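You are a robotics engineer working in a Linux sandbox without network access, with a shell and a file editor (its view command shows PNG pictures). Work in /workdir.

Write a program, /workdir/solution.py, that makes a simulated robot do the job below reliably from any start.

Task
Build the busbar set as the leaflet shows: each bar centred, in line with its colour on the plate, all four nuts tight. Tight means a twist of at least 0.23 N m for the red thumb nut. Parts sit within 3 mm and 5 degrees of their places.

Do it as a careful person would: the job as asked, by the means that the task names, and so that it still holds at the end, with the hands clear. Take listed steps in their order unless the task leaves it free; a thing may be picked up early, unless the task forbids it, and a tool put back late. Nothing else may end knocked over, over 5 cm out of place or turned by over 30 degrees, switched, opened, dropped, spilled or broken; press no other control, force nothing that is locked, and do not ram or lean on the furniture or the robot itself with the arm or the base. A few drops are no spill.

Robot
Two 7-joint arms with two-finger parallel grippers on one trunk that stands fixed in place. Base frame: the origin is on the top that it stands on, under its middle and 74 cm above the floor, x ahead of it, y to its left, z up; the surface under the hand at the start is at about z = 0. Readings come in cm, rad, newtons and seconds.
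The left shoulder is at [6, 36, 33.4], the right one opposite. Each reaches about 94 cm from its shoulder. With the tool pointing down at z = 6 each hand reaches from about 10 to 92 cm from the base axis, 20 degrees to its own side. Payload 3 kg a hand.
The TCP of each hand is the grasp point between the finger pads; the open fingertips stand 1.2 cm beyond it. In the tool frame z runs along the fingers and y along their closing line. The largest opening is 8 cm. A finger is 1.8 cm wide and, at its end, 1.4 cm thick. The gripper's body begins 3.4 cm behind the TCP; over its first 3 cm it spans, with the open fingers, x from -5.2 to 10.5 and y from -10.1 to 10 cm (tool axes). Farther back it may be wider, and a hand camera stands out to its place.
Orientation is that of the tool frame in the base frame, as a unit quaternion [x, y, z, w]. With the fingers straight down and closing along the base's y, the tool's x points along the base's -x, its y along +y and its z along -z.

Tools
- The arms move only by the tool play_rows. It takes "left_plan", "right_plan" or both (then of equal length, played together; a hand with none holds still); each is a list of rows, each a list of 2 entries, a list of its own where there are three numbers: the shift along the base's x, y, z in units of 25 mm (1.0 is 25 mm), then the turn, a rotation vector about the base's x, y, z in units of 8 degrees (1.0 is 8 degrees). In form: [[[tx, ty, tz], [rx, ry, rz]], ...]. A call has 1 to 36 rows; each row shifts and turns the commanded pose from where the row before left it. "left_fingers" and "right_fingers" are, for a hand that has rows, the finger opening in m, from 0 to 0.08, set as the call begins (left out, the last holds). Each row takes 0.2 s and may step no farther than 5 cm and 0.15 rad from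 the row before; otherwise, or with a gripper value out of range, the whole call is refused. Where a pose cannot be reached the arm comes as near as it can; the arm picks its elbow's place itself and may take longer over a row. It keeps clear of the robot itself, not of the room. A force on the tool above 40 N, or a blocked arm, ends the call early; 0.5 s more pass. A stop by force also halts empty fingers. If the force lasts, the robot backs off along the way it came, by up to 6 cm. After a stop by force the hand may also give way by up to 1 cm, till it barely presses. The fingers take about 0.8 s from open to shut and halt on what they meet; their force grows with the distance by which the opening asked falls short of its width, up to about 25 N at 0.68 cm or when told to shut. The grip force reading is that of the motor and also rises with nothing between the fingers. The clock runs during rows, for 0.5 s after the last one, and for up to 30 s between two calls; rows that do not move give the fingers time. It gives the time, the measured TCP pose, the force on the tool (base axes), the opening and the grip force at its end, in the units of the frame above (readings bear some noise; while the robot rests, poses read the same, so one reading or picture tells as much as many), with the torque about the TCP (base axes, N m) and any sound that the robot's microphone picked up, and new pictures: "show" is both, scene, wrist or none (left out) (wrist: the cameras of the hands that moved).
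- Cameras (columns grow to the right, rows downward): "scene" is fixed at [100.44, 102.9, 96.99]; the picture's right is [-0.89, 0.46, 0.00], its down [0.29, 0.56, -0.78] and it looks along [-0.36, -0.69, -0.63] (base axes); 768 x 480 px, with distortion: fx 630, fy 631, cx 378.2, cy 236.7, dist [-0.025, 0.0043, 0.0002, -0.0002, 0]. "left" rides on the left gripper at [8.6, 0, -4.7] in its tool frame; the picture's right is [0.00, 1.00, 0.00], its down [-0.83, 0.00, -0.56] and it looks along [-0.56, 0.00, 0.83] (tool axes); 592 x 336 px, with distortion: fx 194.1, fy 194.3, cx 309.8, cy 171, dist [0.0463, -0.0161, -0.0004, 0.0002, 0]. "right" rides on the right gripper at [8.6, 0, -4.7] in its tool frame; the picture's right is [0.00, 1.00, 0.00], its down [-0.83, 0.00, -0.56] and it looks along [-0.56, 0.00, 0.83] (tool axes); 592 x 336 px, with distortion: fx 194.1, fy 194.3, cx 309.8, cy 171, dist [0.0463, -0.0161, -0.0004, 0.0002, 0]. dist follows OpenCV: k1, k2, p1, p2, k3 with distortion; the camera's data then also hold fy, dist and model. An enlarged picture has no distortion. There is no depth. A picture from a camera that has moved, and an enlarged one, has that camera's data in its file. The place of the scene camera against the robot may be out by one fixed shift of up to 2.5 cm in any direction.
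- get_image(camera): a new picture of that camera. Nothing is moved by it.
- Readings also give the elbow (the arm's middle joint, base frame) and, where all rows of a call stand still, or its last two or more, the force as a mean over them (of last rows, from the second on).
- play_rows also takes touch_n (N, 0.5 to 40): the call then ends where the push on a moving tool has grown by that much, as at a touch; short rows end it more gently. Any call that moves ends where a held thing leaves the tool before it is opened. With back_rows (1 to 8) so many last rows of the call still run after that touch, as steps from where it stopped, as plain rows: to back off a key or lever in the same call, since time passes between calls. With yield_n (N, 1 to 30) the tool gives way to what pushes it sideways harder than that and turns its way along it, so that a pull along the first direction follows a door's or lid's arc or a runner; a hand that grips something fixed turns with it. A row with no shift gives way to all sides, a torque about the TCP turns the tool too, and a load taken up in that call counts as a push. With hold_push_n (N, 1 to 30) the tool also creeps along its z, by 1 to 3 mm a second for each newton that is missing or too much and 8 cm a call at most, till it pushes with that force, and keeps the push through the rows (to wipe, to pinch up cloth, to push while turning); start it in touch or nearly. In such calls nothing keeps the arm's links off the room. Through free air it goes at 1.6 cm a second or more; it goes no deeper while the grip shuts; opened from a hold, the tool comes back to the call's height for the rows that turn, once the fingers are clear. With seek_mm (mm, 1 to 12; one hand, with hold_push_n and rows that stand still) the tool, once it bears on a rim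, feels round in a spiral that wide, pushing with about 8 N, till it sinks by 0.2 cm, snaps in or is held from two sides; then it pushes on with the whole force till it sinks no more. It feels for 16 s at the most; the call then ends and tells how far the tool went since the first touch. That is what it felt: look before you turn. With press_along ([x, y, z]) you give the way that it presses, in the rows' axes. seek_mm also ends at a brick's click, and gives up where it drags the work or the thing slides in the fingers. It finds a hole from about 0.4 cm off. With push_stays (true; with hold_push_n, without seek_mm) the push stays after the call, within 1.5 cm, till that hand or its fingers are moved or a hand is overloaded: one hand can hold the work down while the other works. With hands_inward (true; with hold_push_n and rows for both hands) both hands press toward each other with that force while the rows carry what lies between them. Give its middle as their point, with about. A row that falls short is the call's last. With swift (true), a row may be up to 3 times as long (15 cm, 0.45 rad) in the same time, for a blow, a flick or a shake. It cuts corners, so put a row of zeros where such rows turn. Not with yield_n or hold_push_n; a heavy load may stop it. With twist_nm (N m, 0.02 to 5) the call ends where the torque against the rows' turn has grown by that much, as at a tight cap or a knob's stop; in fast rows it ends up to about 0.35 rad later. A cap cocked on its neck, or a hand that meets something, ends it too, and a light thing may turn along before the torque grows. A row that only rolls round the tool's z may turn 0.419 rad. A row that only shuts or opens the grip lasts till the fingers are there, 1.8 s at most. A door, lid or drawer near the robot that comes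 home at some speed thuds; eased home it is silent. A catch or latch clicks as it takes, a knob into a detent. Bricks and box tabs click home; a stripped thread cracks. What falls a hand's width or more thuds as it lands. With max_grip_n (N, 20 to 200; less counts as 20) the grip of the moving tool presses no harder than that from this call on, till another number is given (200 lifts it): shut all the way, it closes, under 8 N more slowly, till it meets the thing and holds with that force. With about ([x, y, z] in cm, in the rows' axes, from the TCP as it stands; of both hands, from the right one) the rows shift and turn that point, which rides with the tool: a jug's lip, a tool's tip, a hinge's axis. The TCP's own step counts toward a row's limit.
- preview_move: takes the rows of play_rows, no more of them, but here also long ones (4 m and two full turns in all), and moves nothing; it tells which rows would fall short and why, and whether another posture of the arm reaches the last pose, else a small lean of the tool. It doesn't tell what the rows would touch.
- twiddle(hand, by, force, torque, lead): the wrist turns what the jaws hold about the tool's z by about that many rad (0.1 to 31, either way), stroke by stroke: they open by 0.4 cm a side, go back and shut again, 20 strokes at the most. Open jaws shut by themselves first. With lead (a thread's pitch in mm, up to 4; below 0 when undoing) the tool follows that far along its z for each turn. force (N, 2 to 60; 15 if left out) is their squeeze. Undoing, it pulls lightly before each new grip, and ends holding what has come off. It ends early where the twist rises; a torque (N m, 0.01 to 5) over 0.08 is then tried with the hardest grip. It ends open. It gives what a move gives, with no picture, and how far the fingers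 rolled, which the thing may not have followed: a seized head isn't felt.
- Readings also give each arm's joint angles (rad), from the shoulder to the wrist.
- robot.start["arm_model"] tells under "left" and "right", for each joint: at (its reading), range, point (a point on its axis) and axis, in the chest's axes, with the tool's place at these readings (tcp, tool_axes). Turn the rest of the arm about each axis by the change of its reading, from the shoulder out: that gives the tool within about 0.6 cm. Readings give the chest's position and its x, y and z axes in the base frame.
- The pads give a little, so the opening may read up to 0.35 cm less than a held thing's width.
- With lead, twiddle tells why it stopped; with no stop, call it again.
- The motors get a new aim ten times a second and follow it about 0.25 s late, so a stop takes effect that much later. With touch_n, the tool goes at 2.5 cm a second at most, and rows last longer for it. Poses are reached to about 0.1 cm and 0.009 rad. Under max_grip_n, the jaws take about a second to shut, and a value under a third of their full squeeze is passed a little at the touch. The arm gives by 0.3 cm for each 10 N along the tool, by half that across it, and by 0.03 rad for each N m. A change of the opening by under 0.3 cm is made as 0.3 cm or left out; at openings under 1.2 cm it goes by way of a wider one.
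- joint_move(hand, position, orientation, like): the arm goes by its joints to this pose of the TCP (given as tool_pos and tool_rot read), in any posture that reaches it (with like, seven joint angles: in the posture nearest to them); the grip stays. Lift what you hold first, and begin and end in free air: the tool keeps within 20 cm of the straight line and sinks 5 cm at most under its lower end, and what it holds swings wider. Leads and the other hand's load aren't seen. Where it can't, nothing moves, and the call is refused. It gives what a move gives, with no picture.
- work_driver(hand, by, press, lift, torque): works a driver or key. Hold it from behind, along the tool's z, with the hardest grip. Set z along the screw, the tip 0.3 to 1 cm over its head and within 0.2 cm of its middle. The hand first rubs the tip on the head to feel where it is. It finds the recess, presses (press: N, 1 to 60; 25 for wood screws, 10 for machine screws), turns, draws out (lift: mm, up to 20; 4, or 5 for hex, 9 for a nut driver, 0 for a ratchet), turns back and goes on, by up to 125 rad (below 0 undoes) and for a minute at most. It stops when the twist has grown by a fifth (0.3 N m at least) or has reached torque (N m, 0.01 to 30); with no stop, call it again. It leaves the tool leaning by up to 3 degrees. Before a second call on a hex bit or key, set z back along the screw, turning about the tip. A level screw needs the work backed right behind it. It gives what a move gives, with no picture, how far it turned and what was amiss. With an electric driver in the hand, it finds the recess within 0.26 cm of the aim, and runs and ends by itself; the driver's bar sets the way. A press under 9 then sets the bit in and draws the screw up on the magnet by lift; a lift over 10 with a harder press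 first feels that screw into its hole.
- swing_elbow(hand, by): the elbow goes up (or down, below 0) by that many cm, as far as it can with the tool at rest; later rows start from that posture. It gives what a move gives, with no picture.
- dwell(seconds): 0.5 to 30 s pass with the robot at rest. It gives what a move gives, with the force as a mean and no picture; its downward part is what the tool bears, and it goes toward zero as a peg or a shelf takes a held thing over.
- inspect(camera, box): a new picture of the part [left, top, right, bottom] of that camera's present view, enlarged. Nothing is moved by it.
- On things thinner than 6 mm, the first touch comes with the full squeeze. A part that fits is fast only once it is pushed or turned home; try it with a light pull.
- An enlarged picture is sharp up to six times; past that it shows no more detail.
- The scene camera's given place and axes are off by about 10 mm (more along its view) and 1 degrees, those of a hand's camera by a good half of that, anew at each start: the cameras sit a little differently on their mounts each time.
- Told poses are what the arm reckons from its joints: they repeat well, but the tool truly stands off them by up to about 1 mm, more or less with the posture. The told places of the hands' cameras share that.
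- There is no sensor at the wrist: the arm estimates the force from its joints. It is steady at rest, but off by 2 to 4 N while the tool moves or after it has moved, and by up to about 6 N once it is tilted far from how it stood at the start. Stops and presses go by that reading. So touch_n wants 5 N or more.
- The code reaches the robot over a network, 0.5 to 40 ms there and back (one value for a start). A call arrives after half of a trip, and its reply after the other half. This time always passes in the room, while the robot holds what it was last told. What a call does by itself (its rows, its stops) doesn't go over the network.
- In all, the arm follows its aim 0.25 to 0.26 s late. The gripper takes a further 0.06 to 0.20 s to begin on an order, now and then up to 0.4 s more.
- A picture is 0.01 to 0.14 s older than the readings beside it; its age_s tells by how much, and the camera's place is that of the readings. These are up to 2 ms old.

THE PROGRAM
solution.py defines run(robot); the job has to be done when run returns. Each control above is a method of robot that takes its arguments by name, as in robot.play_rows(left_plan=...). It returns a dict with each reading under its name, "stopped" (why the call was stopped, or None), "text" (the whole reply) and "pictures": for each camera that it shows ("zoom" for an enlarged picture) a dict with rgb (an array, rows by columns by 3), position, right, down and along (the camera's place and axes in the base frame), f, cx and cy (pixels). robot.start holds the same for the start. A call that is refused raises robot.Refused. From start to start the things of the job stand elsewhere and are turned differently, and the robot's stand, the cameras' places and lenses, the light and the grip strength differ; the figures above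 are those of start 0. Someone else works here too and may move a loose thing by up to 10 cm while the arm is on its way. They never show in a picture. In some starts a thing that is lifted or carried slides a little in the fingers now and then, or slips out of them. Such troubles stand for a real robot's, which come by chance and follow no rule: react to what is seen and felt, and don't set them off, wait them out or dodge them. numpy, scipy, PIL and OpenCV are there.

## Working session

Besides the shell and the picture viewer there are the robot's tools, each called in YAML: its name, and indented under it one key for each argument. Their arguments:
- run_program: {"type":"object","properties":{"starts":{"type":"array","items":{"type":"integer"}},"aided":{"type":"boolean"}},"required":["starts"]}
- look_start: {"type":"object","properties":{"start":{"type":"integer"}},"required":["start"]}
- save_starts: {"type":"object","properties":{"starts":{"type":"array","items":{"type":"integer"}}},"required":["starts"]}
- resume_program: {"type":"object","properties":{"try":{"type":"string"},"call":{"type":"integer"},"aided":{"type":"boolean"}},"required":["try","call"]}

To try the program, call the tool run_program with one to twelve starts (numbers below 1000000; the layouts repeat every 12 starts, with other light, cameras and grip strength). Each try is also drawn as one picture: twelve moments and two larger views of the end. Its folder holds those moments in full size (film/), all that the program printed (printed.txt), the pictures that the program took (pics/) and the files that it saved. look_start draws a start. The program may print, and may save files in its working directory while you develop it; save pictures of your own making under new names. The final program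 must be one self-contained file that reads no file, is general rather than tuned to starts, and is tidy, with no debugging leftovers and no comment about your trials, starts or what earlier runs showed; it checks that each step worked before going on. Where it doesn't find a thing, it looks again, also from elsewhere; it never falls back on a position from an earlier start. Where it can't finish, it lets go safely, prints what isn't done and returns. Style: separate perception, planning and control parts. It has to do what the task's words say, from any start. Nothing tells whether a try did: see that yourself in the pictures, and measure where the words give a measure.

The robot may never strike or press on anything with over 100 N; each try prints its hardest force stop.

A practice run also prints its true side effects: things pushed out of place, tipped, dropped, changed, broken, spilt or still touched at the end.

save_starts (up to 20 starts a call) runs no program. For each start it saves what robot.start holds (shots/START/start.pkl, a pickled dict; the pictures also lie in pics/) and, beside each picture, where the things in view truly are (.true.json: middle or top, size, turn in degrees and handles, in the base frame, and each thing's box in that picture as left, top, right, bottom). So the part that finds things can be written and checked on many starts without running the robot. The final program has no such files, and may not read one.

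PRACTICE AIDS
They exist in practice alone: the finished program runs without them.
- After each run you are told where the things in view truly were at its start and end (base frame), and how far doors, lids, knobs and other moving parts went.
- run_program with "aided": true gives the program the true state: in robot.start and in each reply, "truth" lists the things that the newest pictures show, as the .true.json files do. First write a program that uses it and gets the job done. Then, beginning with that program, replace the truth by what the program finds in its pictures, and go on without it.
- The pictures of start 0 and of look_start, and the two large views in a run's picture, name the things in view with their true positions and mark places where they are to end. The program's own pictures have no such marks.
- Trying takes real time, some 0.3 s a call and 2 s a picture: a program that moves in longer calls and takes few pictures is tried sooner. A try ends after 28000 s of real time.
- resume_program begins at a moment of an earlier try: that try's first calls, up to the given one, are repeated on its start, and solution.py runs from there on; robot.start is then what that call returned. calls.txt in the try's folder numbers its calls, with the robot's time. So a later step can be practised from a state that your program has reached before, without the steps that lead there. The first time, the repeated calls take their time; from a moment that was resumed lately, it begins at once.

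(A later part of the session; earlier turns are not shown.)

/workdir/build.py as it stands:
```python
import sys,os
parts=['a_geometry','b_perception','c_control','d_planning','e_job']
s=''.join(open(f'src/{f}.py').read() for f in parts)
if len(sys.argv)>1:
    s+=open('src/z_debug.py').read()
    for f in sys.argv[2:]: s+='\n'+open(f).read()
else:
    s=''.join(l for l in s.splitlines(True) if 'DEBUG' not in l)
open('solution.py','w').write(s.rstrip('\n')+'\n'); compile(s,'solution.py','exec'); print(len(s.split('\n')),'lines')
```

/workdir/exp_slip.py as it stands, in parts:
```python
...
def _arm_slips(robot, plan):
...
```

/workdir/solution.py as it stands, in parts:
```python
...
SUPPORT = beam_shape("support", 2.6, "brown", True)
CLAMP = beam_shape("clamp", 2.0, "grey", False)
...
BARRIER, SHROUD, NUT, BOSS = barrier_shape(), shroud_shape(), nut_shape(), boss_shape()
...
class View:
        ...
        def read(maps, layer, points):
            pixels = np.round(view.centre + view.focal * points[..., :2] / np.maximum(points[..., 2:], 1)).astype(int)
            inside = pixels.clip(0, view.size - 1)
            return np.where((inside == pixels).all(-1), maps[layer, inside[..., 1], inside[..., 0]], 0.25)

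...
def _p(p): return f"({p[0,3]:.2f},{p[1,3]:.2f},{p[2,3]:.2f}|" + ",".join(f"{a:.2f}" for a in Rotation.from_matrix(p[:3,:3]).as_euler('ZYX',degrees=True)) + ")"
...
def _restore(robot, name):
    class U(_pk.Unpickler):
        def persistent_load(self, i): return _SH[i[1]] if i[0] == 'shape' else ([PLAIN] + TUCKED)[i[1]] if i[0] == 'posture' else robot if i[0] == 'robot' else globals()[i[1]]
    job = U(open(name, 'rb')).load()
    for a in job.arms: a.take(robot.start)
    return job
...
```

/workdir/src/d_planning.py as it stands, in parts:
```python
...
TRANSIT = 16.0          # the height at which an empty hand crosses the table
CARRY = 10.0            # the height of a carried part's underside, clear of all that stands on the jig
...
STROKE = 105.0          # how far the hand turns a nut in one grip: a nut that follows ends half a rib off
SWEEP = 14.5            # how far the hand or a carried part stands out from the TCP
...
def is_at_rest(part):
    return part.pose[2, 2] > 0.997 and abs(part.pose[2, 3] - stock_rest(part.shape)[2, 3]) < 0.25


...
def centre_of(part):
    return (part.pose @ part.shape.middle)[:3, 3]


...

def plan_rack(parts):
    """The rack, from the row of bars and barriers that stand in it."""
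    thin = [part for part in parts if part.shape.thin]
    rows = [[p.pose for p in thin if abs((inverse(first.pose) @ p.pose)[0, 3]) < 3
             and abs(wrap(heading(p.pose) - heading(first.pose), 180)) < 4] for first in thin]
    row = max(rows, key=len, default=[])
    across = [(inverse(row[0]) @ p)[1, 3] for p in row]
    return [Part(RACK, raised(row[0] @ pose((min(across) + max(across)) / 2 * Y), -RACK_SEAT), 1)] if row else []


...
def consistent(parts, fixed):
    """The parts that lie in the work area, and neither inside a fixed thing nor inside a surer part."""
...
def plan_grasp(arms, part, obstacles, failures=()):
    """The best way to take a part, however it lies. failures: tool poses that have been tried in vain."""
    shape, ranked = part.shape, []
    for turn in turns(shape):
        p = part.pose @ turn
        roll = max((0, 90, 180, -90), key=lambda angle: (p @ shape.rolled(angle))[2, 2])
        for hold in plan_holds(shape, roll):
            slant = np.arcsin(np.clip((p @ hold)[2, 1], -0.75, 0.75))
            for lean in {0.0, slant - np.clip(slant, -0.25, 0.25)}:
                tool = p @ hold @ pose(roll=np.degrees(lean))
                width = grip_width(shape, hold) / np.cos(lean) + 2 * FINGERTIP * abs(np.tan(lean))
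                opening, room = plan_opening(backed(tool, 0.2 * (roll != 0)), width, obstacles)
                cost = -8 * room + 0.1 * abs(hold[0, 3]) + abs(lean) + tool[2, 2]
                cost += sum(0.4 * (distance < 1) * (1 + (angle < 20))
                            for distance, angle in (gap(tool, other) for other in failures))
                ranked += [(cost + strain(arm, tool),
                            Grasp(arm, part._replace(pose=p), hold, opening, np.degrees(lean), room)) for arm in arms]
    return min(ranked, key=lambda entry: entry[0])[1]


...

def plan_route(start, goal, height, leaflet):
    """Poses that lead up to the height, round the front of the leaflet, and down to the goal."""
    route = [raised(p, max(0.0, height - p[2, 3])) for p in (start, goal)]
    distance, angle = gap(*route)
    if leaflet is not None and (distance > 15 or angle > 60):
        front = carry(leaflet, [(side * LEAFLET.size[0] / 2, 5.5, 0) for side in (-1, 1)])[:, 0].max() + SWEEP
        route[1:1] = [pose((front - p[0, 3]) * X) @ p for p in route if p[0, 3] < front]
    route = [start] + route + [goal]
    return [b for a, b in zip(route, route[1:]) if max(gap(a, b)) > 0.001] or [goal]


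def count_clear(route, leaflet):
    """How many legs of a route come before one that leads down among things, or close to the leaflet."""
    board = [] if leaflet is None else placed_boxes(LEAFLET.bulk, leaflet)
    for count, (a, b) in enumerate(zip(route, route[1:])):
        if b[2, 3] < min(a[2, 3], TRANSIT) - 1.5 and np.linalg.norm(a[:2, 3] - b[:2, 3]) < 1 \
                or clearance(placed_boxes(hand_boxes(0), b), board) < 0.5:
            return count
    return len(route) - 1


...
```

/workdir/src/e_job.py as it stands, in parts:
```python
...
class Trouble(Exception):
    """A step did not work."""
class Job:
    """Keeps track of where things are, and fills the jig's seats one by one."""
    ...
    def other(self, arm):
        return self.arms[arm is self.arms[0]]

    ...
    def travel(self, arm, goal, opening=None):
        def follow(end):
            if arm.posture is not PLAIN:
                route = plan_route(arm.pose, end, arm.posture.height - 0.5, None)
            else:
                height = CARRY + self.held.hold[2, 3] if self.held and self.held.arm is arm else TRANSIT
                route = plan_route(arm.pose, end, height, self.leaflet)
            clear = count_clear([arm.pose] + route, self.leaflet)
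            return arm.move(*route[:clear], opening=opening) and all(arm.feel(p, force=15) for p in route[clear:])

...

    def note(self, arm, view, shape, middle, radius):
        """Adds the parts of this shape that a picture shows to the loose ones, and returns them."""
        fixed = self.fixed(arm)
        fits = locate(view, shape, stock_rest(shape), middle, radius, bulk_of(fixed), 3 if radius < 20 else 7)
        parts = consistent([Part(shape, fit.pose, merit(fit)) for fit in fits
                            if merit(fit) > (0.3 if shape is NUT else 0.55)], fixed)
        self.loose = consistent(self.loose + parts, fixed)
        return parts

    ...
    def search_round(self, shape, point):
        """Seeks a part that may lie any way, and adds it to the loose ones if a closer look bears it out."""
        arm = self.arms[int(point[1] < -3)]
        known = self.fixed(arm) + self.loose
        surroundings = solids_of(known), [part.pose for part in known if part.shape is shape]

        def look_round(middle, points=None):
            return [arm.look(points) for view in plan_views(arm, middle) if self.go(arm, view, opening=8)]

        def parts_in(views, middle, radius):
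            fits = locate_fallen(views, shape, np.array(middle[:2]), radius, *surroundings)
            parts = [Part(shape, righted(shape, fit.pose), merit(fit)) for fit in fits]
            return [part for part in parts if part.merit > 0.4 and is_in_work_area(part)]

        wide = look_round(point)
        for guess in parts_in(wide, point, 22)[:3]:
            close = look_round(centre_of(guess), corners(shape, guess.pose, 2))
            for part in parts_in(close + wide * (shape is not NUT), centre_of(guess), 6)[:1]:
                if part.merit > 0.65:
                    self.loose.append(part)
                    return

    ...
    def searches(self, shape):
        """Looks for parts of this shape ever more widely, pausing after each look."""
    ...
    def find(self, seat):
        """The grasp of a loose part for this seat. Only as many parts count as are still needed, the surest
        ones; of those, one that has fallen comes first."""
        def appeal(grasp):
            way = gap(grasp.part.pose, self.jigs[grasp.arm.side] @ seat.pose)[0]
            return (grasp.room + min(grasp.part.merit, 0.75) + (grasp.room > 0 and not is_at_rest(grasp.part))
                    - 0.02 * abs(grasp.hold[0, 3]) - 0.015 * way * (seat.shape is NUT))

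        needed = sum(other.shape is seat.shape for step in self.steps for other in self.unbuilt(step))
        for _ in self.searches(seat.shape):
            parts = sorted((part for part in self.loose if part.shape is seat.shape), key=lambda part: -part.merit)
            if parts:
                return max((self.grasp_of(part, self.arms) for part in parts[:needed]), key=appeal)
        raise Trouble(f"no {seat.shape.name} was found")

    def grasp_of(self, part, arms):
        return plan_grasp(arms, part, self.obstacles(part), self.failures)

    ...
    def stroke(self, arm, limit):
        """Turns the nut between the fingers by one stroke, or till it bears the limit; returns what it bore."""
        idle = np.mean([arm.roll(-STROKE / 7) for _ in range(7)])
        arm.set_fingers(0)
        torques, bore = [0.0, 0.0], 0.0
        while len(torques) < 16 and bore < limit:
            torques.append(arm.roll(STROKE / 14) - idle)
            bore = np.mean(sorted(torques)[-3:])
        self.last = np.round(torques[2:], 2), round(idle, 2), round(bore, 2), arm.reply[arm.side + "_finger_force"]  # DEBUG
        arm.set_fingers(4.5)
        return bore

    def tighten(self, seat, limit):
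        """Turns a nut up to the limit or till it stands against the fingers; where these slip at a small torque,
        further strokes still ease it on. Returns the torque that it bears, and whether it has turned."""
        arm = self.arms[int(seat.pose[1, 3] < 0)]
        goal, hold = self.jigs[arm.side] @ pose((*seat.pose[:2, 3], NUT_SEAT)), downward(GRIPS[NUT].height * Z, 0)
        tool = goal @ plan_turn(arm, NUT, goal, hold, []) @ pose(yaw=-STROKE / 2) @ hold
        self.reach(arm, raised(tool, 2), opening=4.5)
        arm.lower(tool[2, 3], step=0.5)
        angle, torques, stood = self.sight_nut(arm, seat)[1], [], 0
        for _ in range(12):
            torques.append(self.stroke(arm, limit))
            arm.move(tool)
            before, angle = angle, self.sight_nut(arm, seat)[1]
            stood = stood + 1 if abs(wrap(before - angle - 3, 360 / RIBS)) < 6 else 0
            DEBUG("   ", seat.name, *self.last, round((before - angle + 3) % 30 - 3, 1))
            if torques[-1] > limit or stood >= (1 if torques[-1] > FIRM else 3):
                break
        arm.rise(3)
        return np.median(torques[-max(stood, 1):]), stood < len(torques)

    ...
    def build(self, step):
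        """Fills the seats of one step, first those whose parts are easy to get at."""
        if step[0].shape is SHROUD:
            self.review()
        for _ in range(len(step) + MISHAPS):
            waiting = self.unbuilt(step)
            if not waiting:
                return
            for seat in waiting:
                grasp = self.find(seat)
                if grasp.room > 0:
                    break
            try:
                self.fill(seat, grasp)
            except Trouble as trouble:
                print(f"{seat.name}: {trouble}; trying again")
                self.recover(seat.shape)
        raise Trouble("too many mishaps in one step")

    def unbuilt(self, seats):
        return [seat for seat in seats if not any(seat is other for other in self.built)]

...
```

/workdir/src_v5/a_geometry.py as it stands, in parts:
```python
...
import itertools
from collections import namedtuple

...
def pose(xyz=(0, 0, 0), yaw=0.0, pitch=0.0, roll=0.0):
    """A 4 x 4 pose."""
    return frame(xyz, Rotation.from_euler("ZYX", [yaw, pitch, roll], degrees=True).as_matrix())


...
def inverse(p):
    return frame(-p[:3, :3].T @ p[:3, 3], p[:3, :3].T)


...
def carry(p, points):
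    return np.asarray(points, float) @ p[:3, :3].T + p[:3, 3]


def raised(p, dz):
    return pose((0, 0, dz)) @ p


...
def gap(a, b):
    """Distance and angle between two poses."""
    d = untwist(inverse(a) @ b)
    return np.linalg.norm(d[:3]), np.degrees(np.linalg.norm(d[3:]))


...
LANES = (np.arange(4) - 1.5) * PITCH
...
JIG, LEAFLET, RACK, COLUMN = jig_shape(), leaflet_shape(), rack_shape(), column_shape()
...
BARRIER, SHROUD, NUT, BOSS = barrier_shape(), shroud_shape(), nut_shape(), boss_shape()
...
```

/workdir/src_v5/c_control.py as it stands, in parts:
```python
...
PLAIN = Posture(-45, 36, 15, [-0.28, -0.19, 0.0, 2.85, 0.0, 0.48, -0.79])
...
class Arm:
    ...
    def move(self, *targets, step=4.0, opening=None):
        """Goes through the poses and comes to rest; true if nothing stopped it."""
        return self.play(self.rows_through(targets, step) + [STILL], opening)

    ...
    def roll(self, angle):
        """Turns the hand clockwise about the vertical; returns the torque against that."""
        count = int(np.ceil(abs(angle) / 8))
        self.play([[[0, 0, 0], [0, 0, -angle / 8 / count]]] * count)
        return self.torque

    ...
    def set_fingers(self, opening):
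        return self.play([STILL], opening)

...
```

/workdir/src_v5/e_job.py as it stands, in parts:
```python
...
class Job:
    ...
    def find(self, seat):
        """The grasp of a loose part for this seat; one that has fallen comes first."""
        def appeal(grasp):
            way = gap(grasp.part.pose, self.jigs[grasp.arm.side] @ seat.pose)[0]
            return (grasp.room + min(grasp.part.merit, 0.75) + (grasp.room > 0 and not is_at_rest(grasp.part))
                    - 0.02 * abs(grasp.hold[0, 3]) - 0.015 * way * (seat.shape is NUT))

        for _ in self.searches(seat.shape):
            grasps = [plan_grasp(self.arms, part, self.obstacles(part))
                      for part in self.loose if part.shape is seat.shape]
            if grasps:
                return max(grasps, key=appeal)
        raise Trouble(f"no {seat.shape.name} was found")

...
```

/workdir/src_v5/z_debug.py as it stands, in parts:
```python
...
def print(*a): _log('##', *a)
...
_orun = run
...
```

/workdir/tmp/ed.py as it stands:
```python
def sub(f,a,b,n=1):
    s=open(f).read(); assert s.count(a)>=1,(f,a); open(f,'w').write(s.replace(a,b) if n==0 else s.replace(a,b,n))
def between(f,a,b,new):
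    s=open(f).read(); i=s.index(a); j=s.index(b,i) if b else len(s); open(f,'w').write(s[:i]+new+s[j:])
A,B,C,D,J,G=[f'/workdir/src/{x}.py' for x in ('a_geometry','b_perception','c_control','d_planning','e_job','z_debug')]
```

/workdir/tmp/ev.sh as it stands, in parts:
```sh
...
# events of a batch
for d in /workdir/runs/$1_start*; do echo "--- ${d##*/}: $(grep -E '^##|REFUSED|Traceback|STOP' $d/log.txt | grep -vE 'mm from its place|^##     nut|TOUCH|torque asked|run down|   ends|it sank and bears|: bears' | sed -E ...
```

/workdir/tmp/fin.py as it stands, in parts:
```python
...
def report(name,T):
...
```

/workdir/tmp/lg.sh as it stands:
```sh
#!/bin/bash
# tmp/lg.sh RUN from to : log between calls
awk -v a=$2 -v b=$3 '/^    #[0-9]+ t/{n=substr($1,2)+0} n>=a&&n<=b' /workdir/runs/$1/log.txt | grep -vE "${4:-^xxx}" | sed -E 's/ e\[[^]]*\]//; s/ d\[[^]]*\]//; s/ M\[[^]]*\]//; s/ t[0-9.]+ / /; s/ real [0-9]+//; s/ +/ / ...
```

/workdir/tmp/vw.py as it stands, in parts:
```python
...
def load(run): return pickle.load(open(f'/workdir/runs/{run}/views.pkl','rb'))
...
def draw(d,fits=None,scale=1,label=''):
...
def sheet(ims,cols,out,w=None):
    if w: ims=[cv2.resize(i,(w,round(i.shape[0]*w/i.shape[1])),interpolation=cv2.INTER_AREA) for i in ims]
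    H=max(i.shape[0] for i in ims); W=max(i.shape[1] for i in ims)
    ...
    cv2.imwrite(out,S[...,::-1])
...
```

```bash
cd /workdir && tmp/lg.sh 046_start41 392 640 | grep -E "^=====|^## b|TOUCH|TRUTH" | awk '/TRUTH/{t=$0;next} /^## b/{print t} {print}' | sed -E "s/\['stops.*//; s/stopped in row//" | cut -c1-140; cd tmp; python3 - <<'E'
from vw import *
V=load('046_start41'); n=len(V)
sheet([draw(V[k],[],1,str(k)) for k in range(n-3,n)],3,'/workdir/tmp/m.png',480)
E
```

```text
 #393 r (44.56,-3.36,7.94|91.14,0.40,0.25) w0.19 F[-3.9 2.5 1.6] STOP  7 : TOUCH 
 #401 r (44.51,-3.27,7.84|90.97,0.56,0.41) w0.19 F[-5.1 0.6 -0.1] STOP  7 : TOUCH 
 #410 r (44.49,-3.27,8.59|91.28,8.52,-0.31) w0.19 F[-5. 0.1 0.9] STOP  5 : TOUCH 
 TRUTH phase barrier (44.5, -3.6, 4.9) 91.0 6
## barrier 2: the barrier 2 is not in its place; trying again
===== fill call 430 barrier 2 right (44.11,-3.50,2.78|90.71,0.10,6.52) hold[0. 0. 4.65] open1.60 room0.30
 #442 r (44.63,-4.40,8.65|90.57,3.57,0.18) w0.47 F[-2. 1.7 -1.2] STOP  8 : TOUCH 
 TRUTH phase barrier (45.5, -5.5, 4.9) 94.0 25
## barrier 2: the barrier 2 is not in its place; trying again
===== fill call 462 barrier 2 right (45.29,-5.67,2.88|92.41,13.15,-9.97) hold[0. 0. 4.65] open1.60 room0.30
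 #474 r (44.53,-3.46,8.27|90.57,-0.49,0.16) w0.15 F[0. 1.6 1. ] STOP  7 : TOUCH 
 TRUTH phase barrier (44.3, -3.3, 4.5) 93.0 6
## barrier 2: the barrier 2 is not in its place; trying again
===== fill call 494 barrier 2 right (45.13,-2.94,2.47|93.03,-5.31,-12.09) hold[3. 0. 4.65] open1.60 room0.30
 #506 r (44.52,-0.30,7.27|90.65,-0.49,0.16) w0.19 F[-2.2 1.3 0.2] STOP  9 : TOUCH 
 #518 r (44.46,-3.11,7.90|90.81,-0.08,0.08) w1.27 F[0. 2.8 0.7] STOP  12 : TOUCH 
 TRUTH phase barrier (45.9, -6.3, 5.1) 95.0 23
## barrier 2: the fingers met something on their way to the barrier; trying again
===== fill call 531 barrier 3 right (45.07,-3.14,1.80|90.69,0.16,-8.61) hold[-3. 0. 4.65] open1.60 room-0.20
 #536 r (44.17,-6.16,7.56|90.34,-0.22,-8.68) w1.61 F[-3.3 1.6 1.3] STOP  8 : TOUCH 
 TRUTH phase barrier (46.1, -6.4, 5.1) 97.0 26
## barrier 3: the fingers met something on their way to the barrier; trying again
===== fill call 549 barrier 3 right (45.37,-3.15,1.89|90.67,0.25,-12.52) hold[3. 0. 4.65] open0.85 room-0.22
 #554 r (44.39,-0.42,6.75|90.88,0.18,-13.23) w0.81 F[-1.2 1. 2.8] STOP  12 : TOUCH 
 TRUTH phase barrier (46.1, -6.4, 5.1) 96.0 26
## barrier 3: the fingers met something on their way to the barrier; trying again
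===== fill call 569 barrier 2 left (44.47,-3.18,1.72|-89.28,0.07,0.01) hold[0. 0. 4.65] open1.60 room0.07
 #574 l (44.54,-3.24,7.90|-89.11,-0.01,0.65) w1.61 F[ 1.3 -1.6 3.8] STOP  6 : TOUCH 
 TRUTH phase barrier (45.9, -6.4, 5.1) 95.0 24
## barrier 2: the fingers met something on their way to the barrier; trying again
===== fill call 589 barrier 3 right (45.11,-3.14,1.83|90.70,0.15,-8.98) hold[-4.5 0. 4.65] open0.85 room-0.14
 #594 r (44.29,-7.77,7.00|90.90,-0.01,-9.17) w0.96 F[-5.2 1.1 2.6] STOP  11 : TOUCH 
 TRUTH phase barrier (46.1, -6.3, 5.0) 96.0 26
## barrier 3: the fingers met something on their way to the barrier; trying again
===== fill call 607 barrier 3 left (45.32,-3.12,1.88|-89.34,-0.28,12.00) hold[-4.5 0. 4.65] open0.85 room-0.24
 #614 l (44.45,1.27,6.69|-89.06,-0.34,12.10) w0.81 F[ 0.8 -0.1 2.4] STOP  12 : TOUCH 
 TRUTH phase barrier (46.1, -6.3, 5.0) 96.0 26
## barrier 3: the fingers met something on their way to the barrier; trying again
```

View /workdir/tmp/m.png

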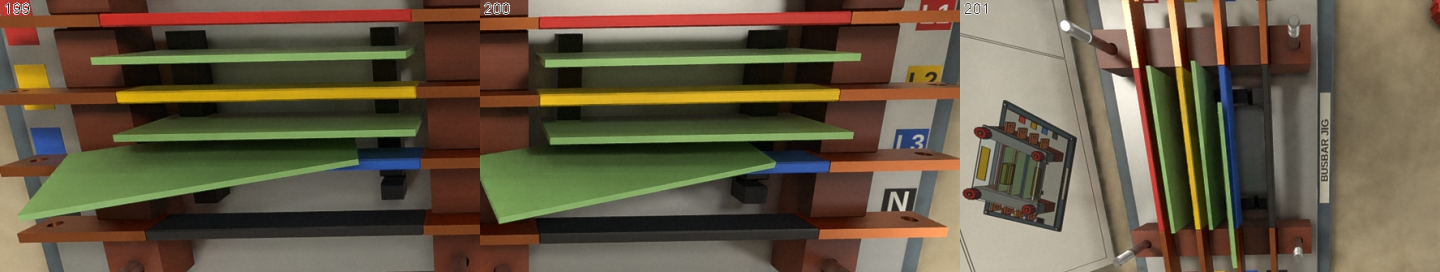

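```bash
cd /workdir && cat > tmp/end.py <<'E'
"""final errors from the TRUTH lines of aided logs"""
import sys,re,glob,numpy as np
from fin import report
for d in sorted(x for a in sys.argv[1:] for x in glob.glob(f'/workdir/runs/{a}_start*')):
    if not glob.glob(d+'/log.txt'): continue
    T=[]; most=0
    for l in open(d+'/log.txt'):
        m=re.match(r' +TRUTH (.*) \((.*)\) (\S+) (\S+)',l)
        if m:
            c=np.array(m[2].split(','),float)
            z={'support':2.6,'clamp':5.3,'barrier':4.05,'shroud':7.5,'nut':7.55,'busbar':4.1}[m[1].split()[-1]]
            if abs(c[2]-z)<.16 and 30<c[0]<56 and -20<c[1]<13:
                T=[t for t in T if t[0]!=m[1] or np.linalg.norm(t[1]-c)>1.5]+[(m[1],c,float(m[3]),float(m[4]))]
    print('tilts',[t[3] for t in T if 'barrier' in t[0]],max([t[3] for t in T if 'barrier' not in t[0]] or [0]),end=' ')
    if sum('nut' in t[0] for t in T)==4: report(d[-11:],[t[:3] for t in T])
    else: print(d[-11:])
E
cd tmp; python3 end.py 039 042 046 | cut -c1-170; grep -h "TRUTH phase" ../runs/046_start41/log.txt | sed -n 8,16p
```

```text
tilts [0.0, 0.0, 1.0] 1.0 039_start24 16 worst 1.1 mm (brown support), turn 0.2 []
tilts [] 0 039_start25
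tilts [0.0, 1.0, 1.0] 1.0 039_start26 16 worst 5.5 mm (phase barrier), turn 0.6 ['phase barrier 5.5']
tilts [] 0 039_start27
tilts [] 0 039_start28
tilts [0.0, 0.0, 1.0] 1.0 039_start29 16 worst 1.4 mm (black busbar), turn 0.7 []
tilts [] 0 039_start30
tilts [0.0, 0.0, 0.0] 1.0 039_start31 16 worst 1.9 mm (black busbar), turn 0.7 ['black busbar 1.9']
tilts [] 0 039_start32
tilts [] 0 039_start33
tilts [0.0, 0.0, 1.0] 1.0 039_start34 16 worst 4.1 mm (phase barrier), turn 0.5 ['phase barrier 4.1']
tilts [0.0, 0.0, 0.0] 1.0 039_start35 16 worst 1.5 mm (clear shroud), turn 0.6 []
tilts [0.0, 0.0, 0.0] 0.0 042_start25 16 worst 1.2 mm (grey clamp), turn 0.5 []
tilts [0.0, 1.0, 0.0] 6.0 042_start27 16 worst 1.4 mm (grey clamp), turn 0.0 []
tilts [0.0, 1.0, 0.0] 1.0 042_start28 16 worst 1.5 mm (blue busbar), turn 0.6 []
tilts [0.0, 1.0, 0.0] 0.0 042_start30
tilts [1.0, 1.0, 0.0] 0.0 042_start32 16 worst 1.8 mm (blue busbar), turn 0.2 []
tilts [0.0, 0.0, 0.0] 1.0 042_start33 16 worst 1.5 mm (phase barrier), turn 0.5 []
tilts [0.0, 0.0, 0.0] 0.0 042_start36 16 worst 1.6 mm (phase barrier), turn 0.2 []
tilts [0.0, 0.0, 1.0] 1.0 042_start37 16 worst 1.2 mm (blue busbar), turn 0.5 []
tilts [0.0, 0.0, 0.0] 1.0 046_start30 16 worst 1.4 mm (black busbar), turn 0.2 []
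tilts [0.0, 0.0, 1.0] 0.0 046_start38 16 worst 1.3 mm (brown support), turn 0.6 []
tilts [1.0, 0.0, 0.0] 0.0 046_start39 16 worst 1.1 mm (grey clamp), turn 0.0 []
tilts [0.0, 0.0, 0.0] 180.0 046_start40
tilts [0.0, 1.0] 90.0 046_start41
tilts [0.0, 0.0, 0.0] 0.0 046_start42
tilts [0.0, 0.0, 0.0] 23.0 046_start43 18 worst 177.8 mm (clear shroud), turn 8.7 ['yellow busbar 79.6', 'clear shroud 177.8']
tilts [0.0, 0.0, 1.0] 0.0 046_start44
        TRUTH phase barrier (31.9, -43.5, 9.6) 77.0 0
        TRUTH phase barrier (31.9, -43.2, 3.8) 77.0 7
        TRUTH phase barrier (32.0, -43.2, 3.9) 77.0 7
        TRUTH phase barrier (31.9, -43.2, 6.4) 77.0 7
        TRUTH phase barrier (32.0, -43.6, 9.5) 77.0 0
        TRUTH phase barrier (36.3, -50.6, 9.0) 97.0 13
        TRUTH phase barrier (41.4, -53.5, 10.1) 119.0 20
        TRUTH phase barrier (45.3, -52.7, 11.5) 143.0 22
        TRUTH phase barrier (46.5, -50.0, 12.5) 167.0 18
```

```bash
cd /workdir/tmp && grep -E "TRUTH .* [4-9]$" ../runs/042_start27/log.txt | head -5; python3 - <<'E'
from ed import *
sub(D,'''            for lean in {0.0, slant - np.clip(slant, -0.25, 0.25)}:''','''            for lean in {0.0, slant * (0.02 < abs(slant) < 0.25), slant - np.clip(slant, -0.25, 0.25)}:''')
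sub(D,'''def plan_rack(parts):''','''def is_on_jig(part, jig):
    return bool((np.abs(carry(inverse(jig), centre_of(part))) < JIG.size / 2)[:2].all())


def plan_rack(parts):''')
between(D,'def plan_route','def count_clear','''def plan_route(start, goal, height, leaflet, lane=np.inf):
    """Poses that lead up to the height, in to the lane (an x), round the front of the leaflet and down to the goal."""
    route = [raised(p, max(0.0, height - p[2, 3])) for p in (start, goal)]
    distance, angle = gap(*route)
    if leaflet is not None and (distance > 15 or angle > 60):
        front = carry(leaflet, [(side * LEAFLET.size[0] / 2, 5.5, 0) for side in (-1, 1)])[:, 0].max() + SWEEP
        lane = max(lane, front, goal[0, 3])
        route[1:1] = [pose((np.clip(p[0, 3], front, lane) - p[0, 3]) * X) @ p for p in route]
    route = [start] + route + [goal]
    return [b for a, b in zip(route, route[1:]) if max(gap(a, b)) > 0.001] or [goal]


''')
between(J,'        def follow(end):','            clear = ','''        """A load keeps to the jig's line, away from the bench's edge and the small parts that lie there."""
        def follow(end):
            if arm.posture is not PLAIN:
                route = plan_route(arm.pose, end, arm.posture.height - 0.5, None)
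            elif self.held and self.held.arm is arm:
                route = plan_route(arm.pose, end, CARRY + self.held.hold[2, 3], self.leaflet,
                                   self.jigs[arm.side][0, 3] + LANES[-1])
            else:
                route = plan_route(arm.pose, end, TRANSIT, self.leaflet)
''')
between(J,'        def appeal(grasp):','        needed = ','''        def appeal(grasp):
            part, jig = grasp.part, self.jigs[grasp.arm.side]
            urgency = 4 * is_on_jig(part, jig) + (grasp.room > 0 and not is_at_rest(part))
            effort = 0.02 * abs(grasp.hold[0, 3]) + 0.015 * gap(part.pose, jig @ seat.pose)[0] * (seat.shape is NUT)
            return urgency + grasp.room + min(part.merit, 0.75) - effort

''')
sub(J,'''                if grasp.room > 0:
''','''                if grasp.room > 0 or is_on_jig(grasp.part, self.jigs[grasp.arm.side]):
''')
sub(J,'''        arm.set_fingers(4.5)
        return bore
''','''        arm.set_fingers(4.5)
        arm.roll(STROKE / 14 * (16 - len(torques)))
        return bore
''')
sub(J,'''            arm.move(tool)
            before, angle''','''            before, angle''')
sub(C,'''        count = int(np.ceil(abs(angle) / 8))''','''        count = int(abs(angle) / 8) + 1''')
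E
cd /workdir; tmp/lg.sh 046_start40 48 64 'fit jig|view|>' | cut -c1-130 | grep -E "====|##|TRUTH"; tmp/lg.sh 046_start40 535 560 'fit jig|view|>' | cut -c1-130 | grep -E "====|##|TRUTH"; grep -h "TRUTH red thumb" runs/046_start40/log.txt | grep -E ", [01]\.[0-9]\)" | tail -8
```

```text
        TRUTH red busbar (40.5, 3.1, 4.1) 86.0 6
        TRUTH grey clamp (44.9, -5.8, 10.4) -94.0 7
        TRUTH grey clamp (46.3, 11.2, 9.1) -95.0 4
## right support: 0.3 mm from its place
===== fill call 52 left support right (60.56,-1.75,0.05|90.74,-0.12,-0.07) hold[0. 0. 2.75] open4.10 room-0.13
 TRUTH brown support (63.0, -1.5, 1.3) -176.0 0
## left support: the support left the fingers no room and was drawn aside; trying again
 TRUTH red thumb nut (67.2, 11.7, 3.3) 90.0 0
 TRUTH red thumb nut (53.8, -11.0, 10.8) 60.0 0
 TRUTH red thumb nut (53.8, -11.0, 9.4) 60.0 0
 TRUTH red thumb nut (53.8, -11.1, 8.2) 61.0 0
 TRUTH red thumb nut (53.8, -11.1, 7.9) -107.0 0
 TRUTH red thumb nut (53.8, -11.1, 7.6) 138.0 0
===== fill call 547 nut 4 right (54.27,-14.40,1.39|88.99,-0.00,0.01) hold[0. 0. 1.55] open4.20 room-2.26
 TRUTH red thumb nut (56.7, -14.3, 2.1) 81.0 1
 TRUTH red thumb nut (53.8, -11.1, 7.6) 149.0 0
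 TRUTH red thumb nut (57.0, -14.3, 1.9) 82.0 20
## nut 4: the nut left the fingers no room and was drawn aside; trying again
        TRUTH red thumb nut (66.9, -16.6, 0.8) 66.0 0
        TRUTH red thumb nut (61.2, -16.3, 0.8) 91.0 0
        TRUTH red thumb nut (67.2, 11.7, 0.8) 90.0 0
        TRUTH red thumb nut (61.3, 12.5, 0.8) 95.0 0
        TRUTH red thumb nut (67.0, -16.6, 0.8) 67.0 0
        TRUTH red thumb nut (57.0, -14.3, 1.9) 82.0 20
        TRUTH red thumb nut (57.0, -14.3, 1.9) 81.0 20
```

```bash
cd /workdir && python3 build.py debug >/dev/null && cat > tmp/st.py <<'E'
"""load a saved job state offline"""
import os,sys,pickle
os.chdir('/workdir/tmp'); exec(compile(open('/workdir/solution.py').read(),'sol','exec'),globals()); import builtins; print=builtins.print
class _R: start=pickle.load(open('/workdir/shots/0/start.pkl','rb'))
def state(run,n):
    j=_restore(_R,f'/workdir/runs/{run}/state{n}.pkl'); j.failures=getattr(j,'failures',[]); return j
E
cd tmp; python3 - <<'E'
exec(open('st.py').read())
import glob,re
j=state('046_start40',52)
for p in j.loose:
    if p.shape in(SUPPORT,CLAMP,SHROUD,NUT): print(p.shape.name,_p(p.pose),round(p.merit,2))
print('false parts after the survey; weakest true ones')
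for d in sorted(glob.glob('/workdir/runs/04[26]_start*')+glob.glob('/workdir/runs/039_start*')):
    ns=sorted(int(re.findall(r'state(\d+)',f)[0]) for f in glob.glob(d+'/state*'))
    if not ns: continue
    try: j=state(d.split('/')[-1],ns[0])
    except Exception as e: continue
    T=[(m[0].split()[-1].replace('busbar','bar'),np.array(m[1].split(','),float)) for m in re.findall(r'TRUTH (.*) \((.*)\)',open(d+'/log.txt').read())[:16]]
    true=lambda p: any(n==p.shape.name.split()[-1] and np.linalg.norm(c[:2]-p.pose[:2,3])<1.2 for n,c in T)
    print(d[-7:],sum(map(true,j.loose)),[f'{p.shape.name} {p.pose[0,3]:.0f},{p.pose[1,3]:.0f} {p.merit:.2f}' for p in j.loose if not true(p)],'|',[f'{p.shape.name} {p.merit:.2f}' for p in sorted(j.loose,key=lambda p:p.merit) if true(p) and p.merit<.7])
E
```

```text
clamp (31.11,21.65,-0.04|55.02,-0.09,-0.00) 1.0
shroud (60.92,27.39,0.04|85.59,-0.03,0.02) 0.98
clamp (45.93,30.83,-0.02|80.94,-0.01,0.04) 0.97
support (60.56,-1.75,0.05|90.74,-0.12,-0.07) 0.94
nut (61.28,12.53,-0.01|0.00,0.00,-0.00) 0.64
nut (67.01,-16.60,-0.01|-0.00,0.01,-0.02) 0.64
nut (61.27,-16.30,-0.01|-0.00,0.01,-0.01) 0.63
nut (67.25,11.68,-0.01|-0.00,0.01,-0.00) 0.63
false parts after the survey; weakest true ones
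start24 16 [] | ['nut 0.54', 'nut 0.61', 'nut 0.62', 'nut 0.63']
start26 16 [] | ['nut 0.60', 'nut 0.62', 'nut 0.62', 'nut 0.62']
start29 16 ['clamp 27,-74 0.61'] | ['nut 0.62', 'nut 0.62', 'nut 0.63', 'nut 0.63']
start31 16 ['black bar 30,42 0.59'] | ['nut 0.59', 'nut 0.61', 'nut 0.61', 'nut 0.63']
start34 16 [] | ['nut 0.62', 'nut 0.63', 'nut 0.63', 'nut 0.64']
start35 16 ['red bar 59,6 0.59', 'clamp 34,-72 0.58'] | ['nut 0.62', 'nut 0.62', 'nut 0.63', 'nut 0.63']
start25 16 [] | ['nut 0.62', 'nut 0.63', 'nut 0.63']
start27 16 ['clamp 22,-64 0.67'] | ['nut 0.61', 'nut 0.63', 'nut 0.64', 'nut 0.64']
start28 16 ['clamp 29,-73 0.58'] | ['nut 0.56', 'nut 0.59', 'nut 0.63', 'nut 0.63']
start30 16 ['clamp 27,-71 0.60', 'red bar 59,4 0.58'] | ['nut 0.63', 'nut 0.64', 'nut 0.65']
start32 16 [] | ['nut 0.63', 'nut 0.64', 'nut 0.64', 'nut 0.65']
start33 16 [] | ['nut 0.59', 'nut 0.62', 'nut 0.64', 'nut 0.64']
start36 16 [] | ['nut 0.60', 'nut 0.62', 'nut 0.64', 'nut 0.64']
start37 16 [] | ['nut 0.56', 'nut 0.63', 'nut 0.64', 'nut 0.68']
start30 16 ['red bar 59,4 0.62'] | ['nut 0.63', 'nut 0.64', 'nut 0.64']
start38 16 [] | ['nut 0.62', 'nut 0.63', 'nut 0.65', 'nut 0.66']
start39 16 [] | ['nut 0.61', 'nut 0.63', 'nut 0.64', 'nut 0.64']
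start40 16 ['black bar 30,43 0.63', 'red bar 59,5 0.62'] | ['nut 0.63', 'nut 0.63', 'nut 0.64', 'nut 0.64']
start41 16 ['black bar 28,42 0.60', 'red bar 57,4 0.59'] | ['nut 0.62', 'nut 0.62', 'nut 0.63', 'nut 0.63']
start42 16 ['shroud 63,-44 0.62', 'black bar 47,44 0.57'] | ['nut 0.62', 'nut 0.63', 'nut 0.64', 'nut 0.64']
start43 16 [] | ['nut 0.60', 'nut 0.61', 'nut 0.61', 'nut 0.64']
start44 16 [] | ['nut 0.61', 'nut 0.64', 'nut 0.64', 'nut 0.64']
```

```bash
cd /workdir/tmp && python3 - <<'E'
from ed import *
sub(J,'''    def note(self, arm, view''','''    def keep(self, parts):
        """Takes the surest parts of each shape for the loose ones, as many as are still needed."""
        needed = Counter(seat.shape for step in self.steps for seat in self.unbuilt(step))
        ranked = sorted(parts, key=lambda part: part.merit, reverse=True)
        self.loose = [part for shape in needed for part in [p for p in ranked if p.shape is shape][:needed[shape]]]

    def note(self, arm, view''')
sub(J,'''        self.loose = consistent(self.loose + parts, fixed)''','''        self.keep(consistent(self.loose + parts, fixed))''')
sub(J,'''                    self.loose.append(part)
''','''                    self.keep(self.loose + [part])
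''')
sub(J,'''"""The grasp of a loose part for this seat. Only as many parts count as are still needed, the surest
        ones; of those, one that has fallen comes first."""''','''"""The grasp of a loose part for this seat; one that has fallen comes first."""''')
between(J,'        needed = sum(other.shape','        raise Trouble(f"no ','''        for _ in self.searches(seat.shape):
            grasps = [self.grasp_of(part, self.arms) for part in self.loose if part.shape is seat.shape]
            if grasps:
                return max(grasps, key=appeal)
''')
sub(A,'from collections import namedtuple','from collections import Counter, namedtuple')
E
cd /workdir
cat > exp.py <<'E'
def _main(robot):
    _arm_slips(robot, lambda job,seat,rng: 'any' if rng.random()<(0.6 if seat.shape is NUT else 0.3) else None)
    Job.tighten_all=lambda self: None
    _orun(robot)
E
python3 build.py debug exp_slip.py exp.py
```

```text
2056 lines
```

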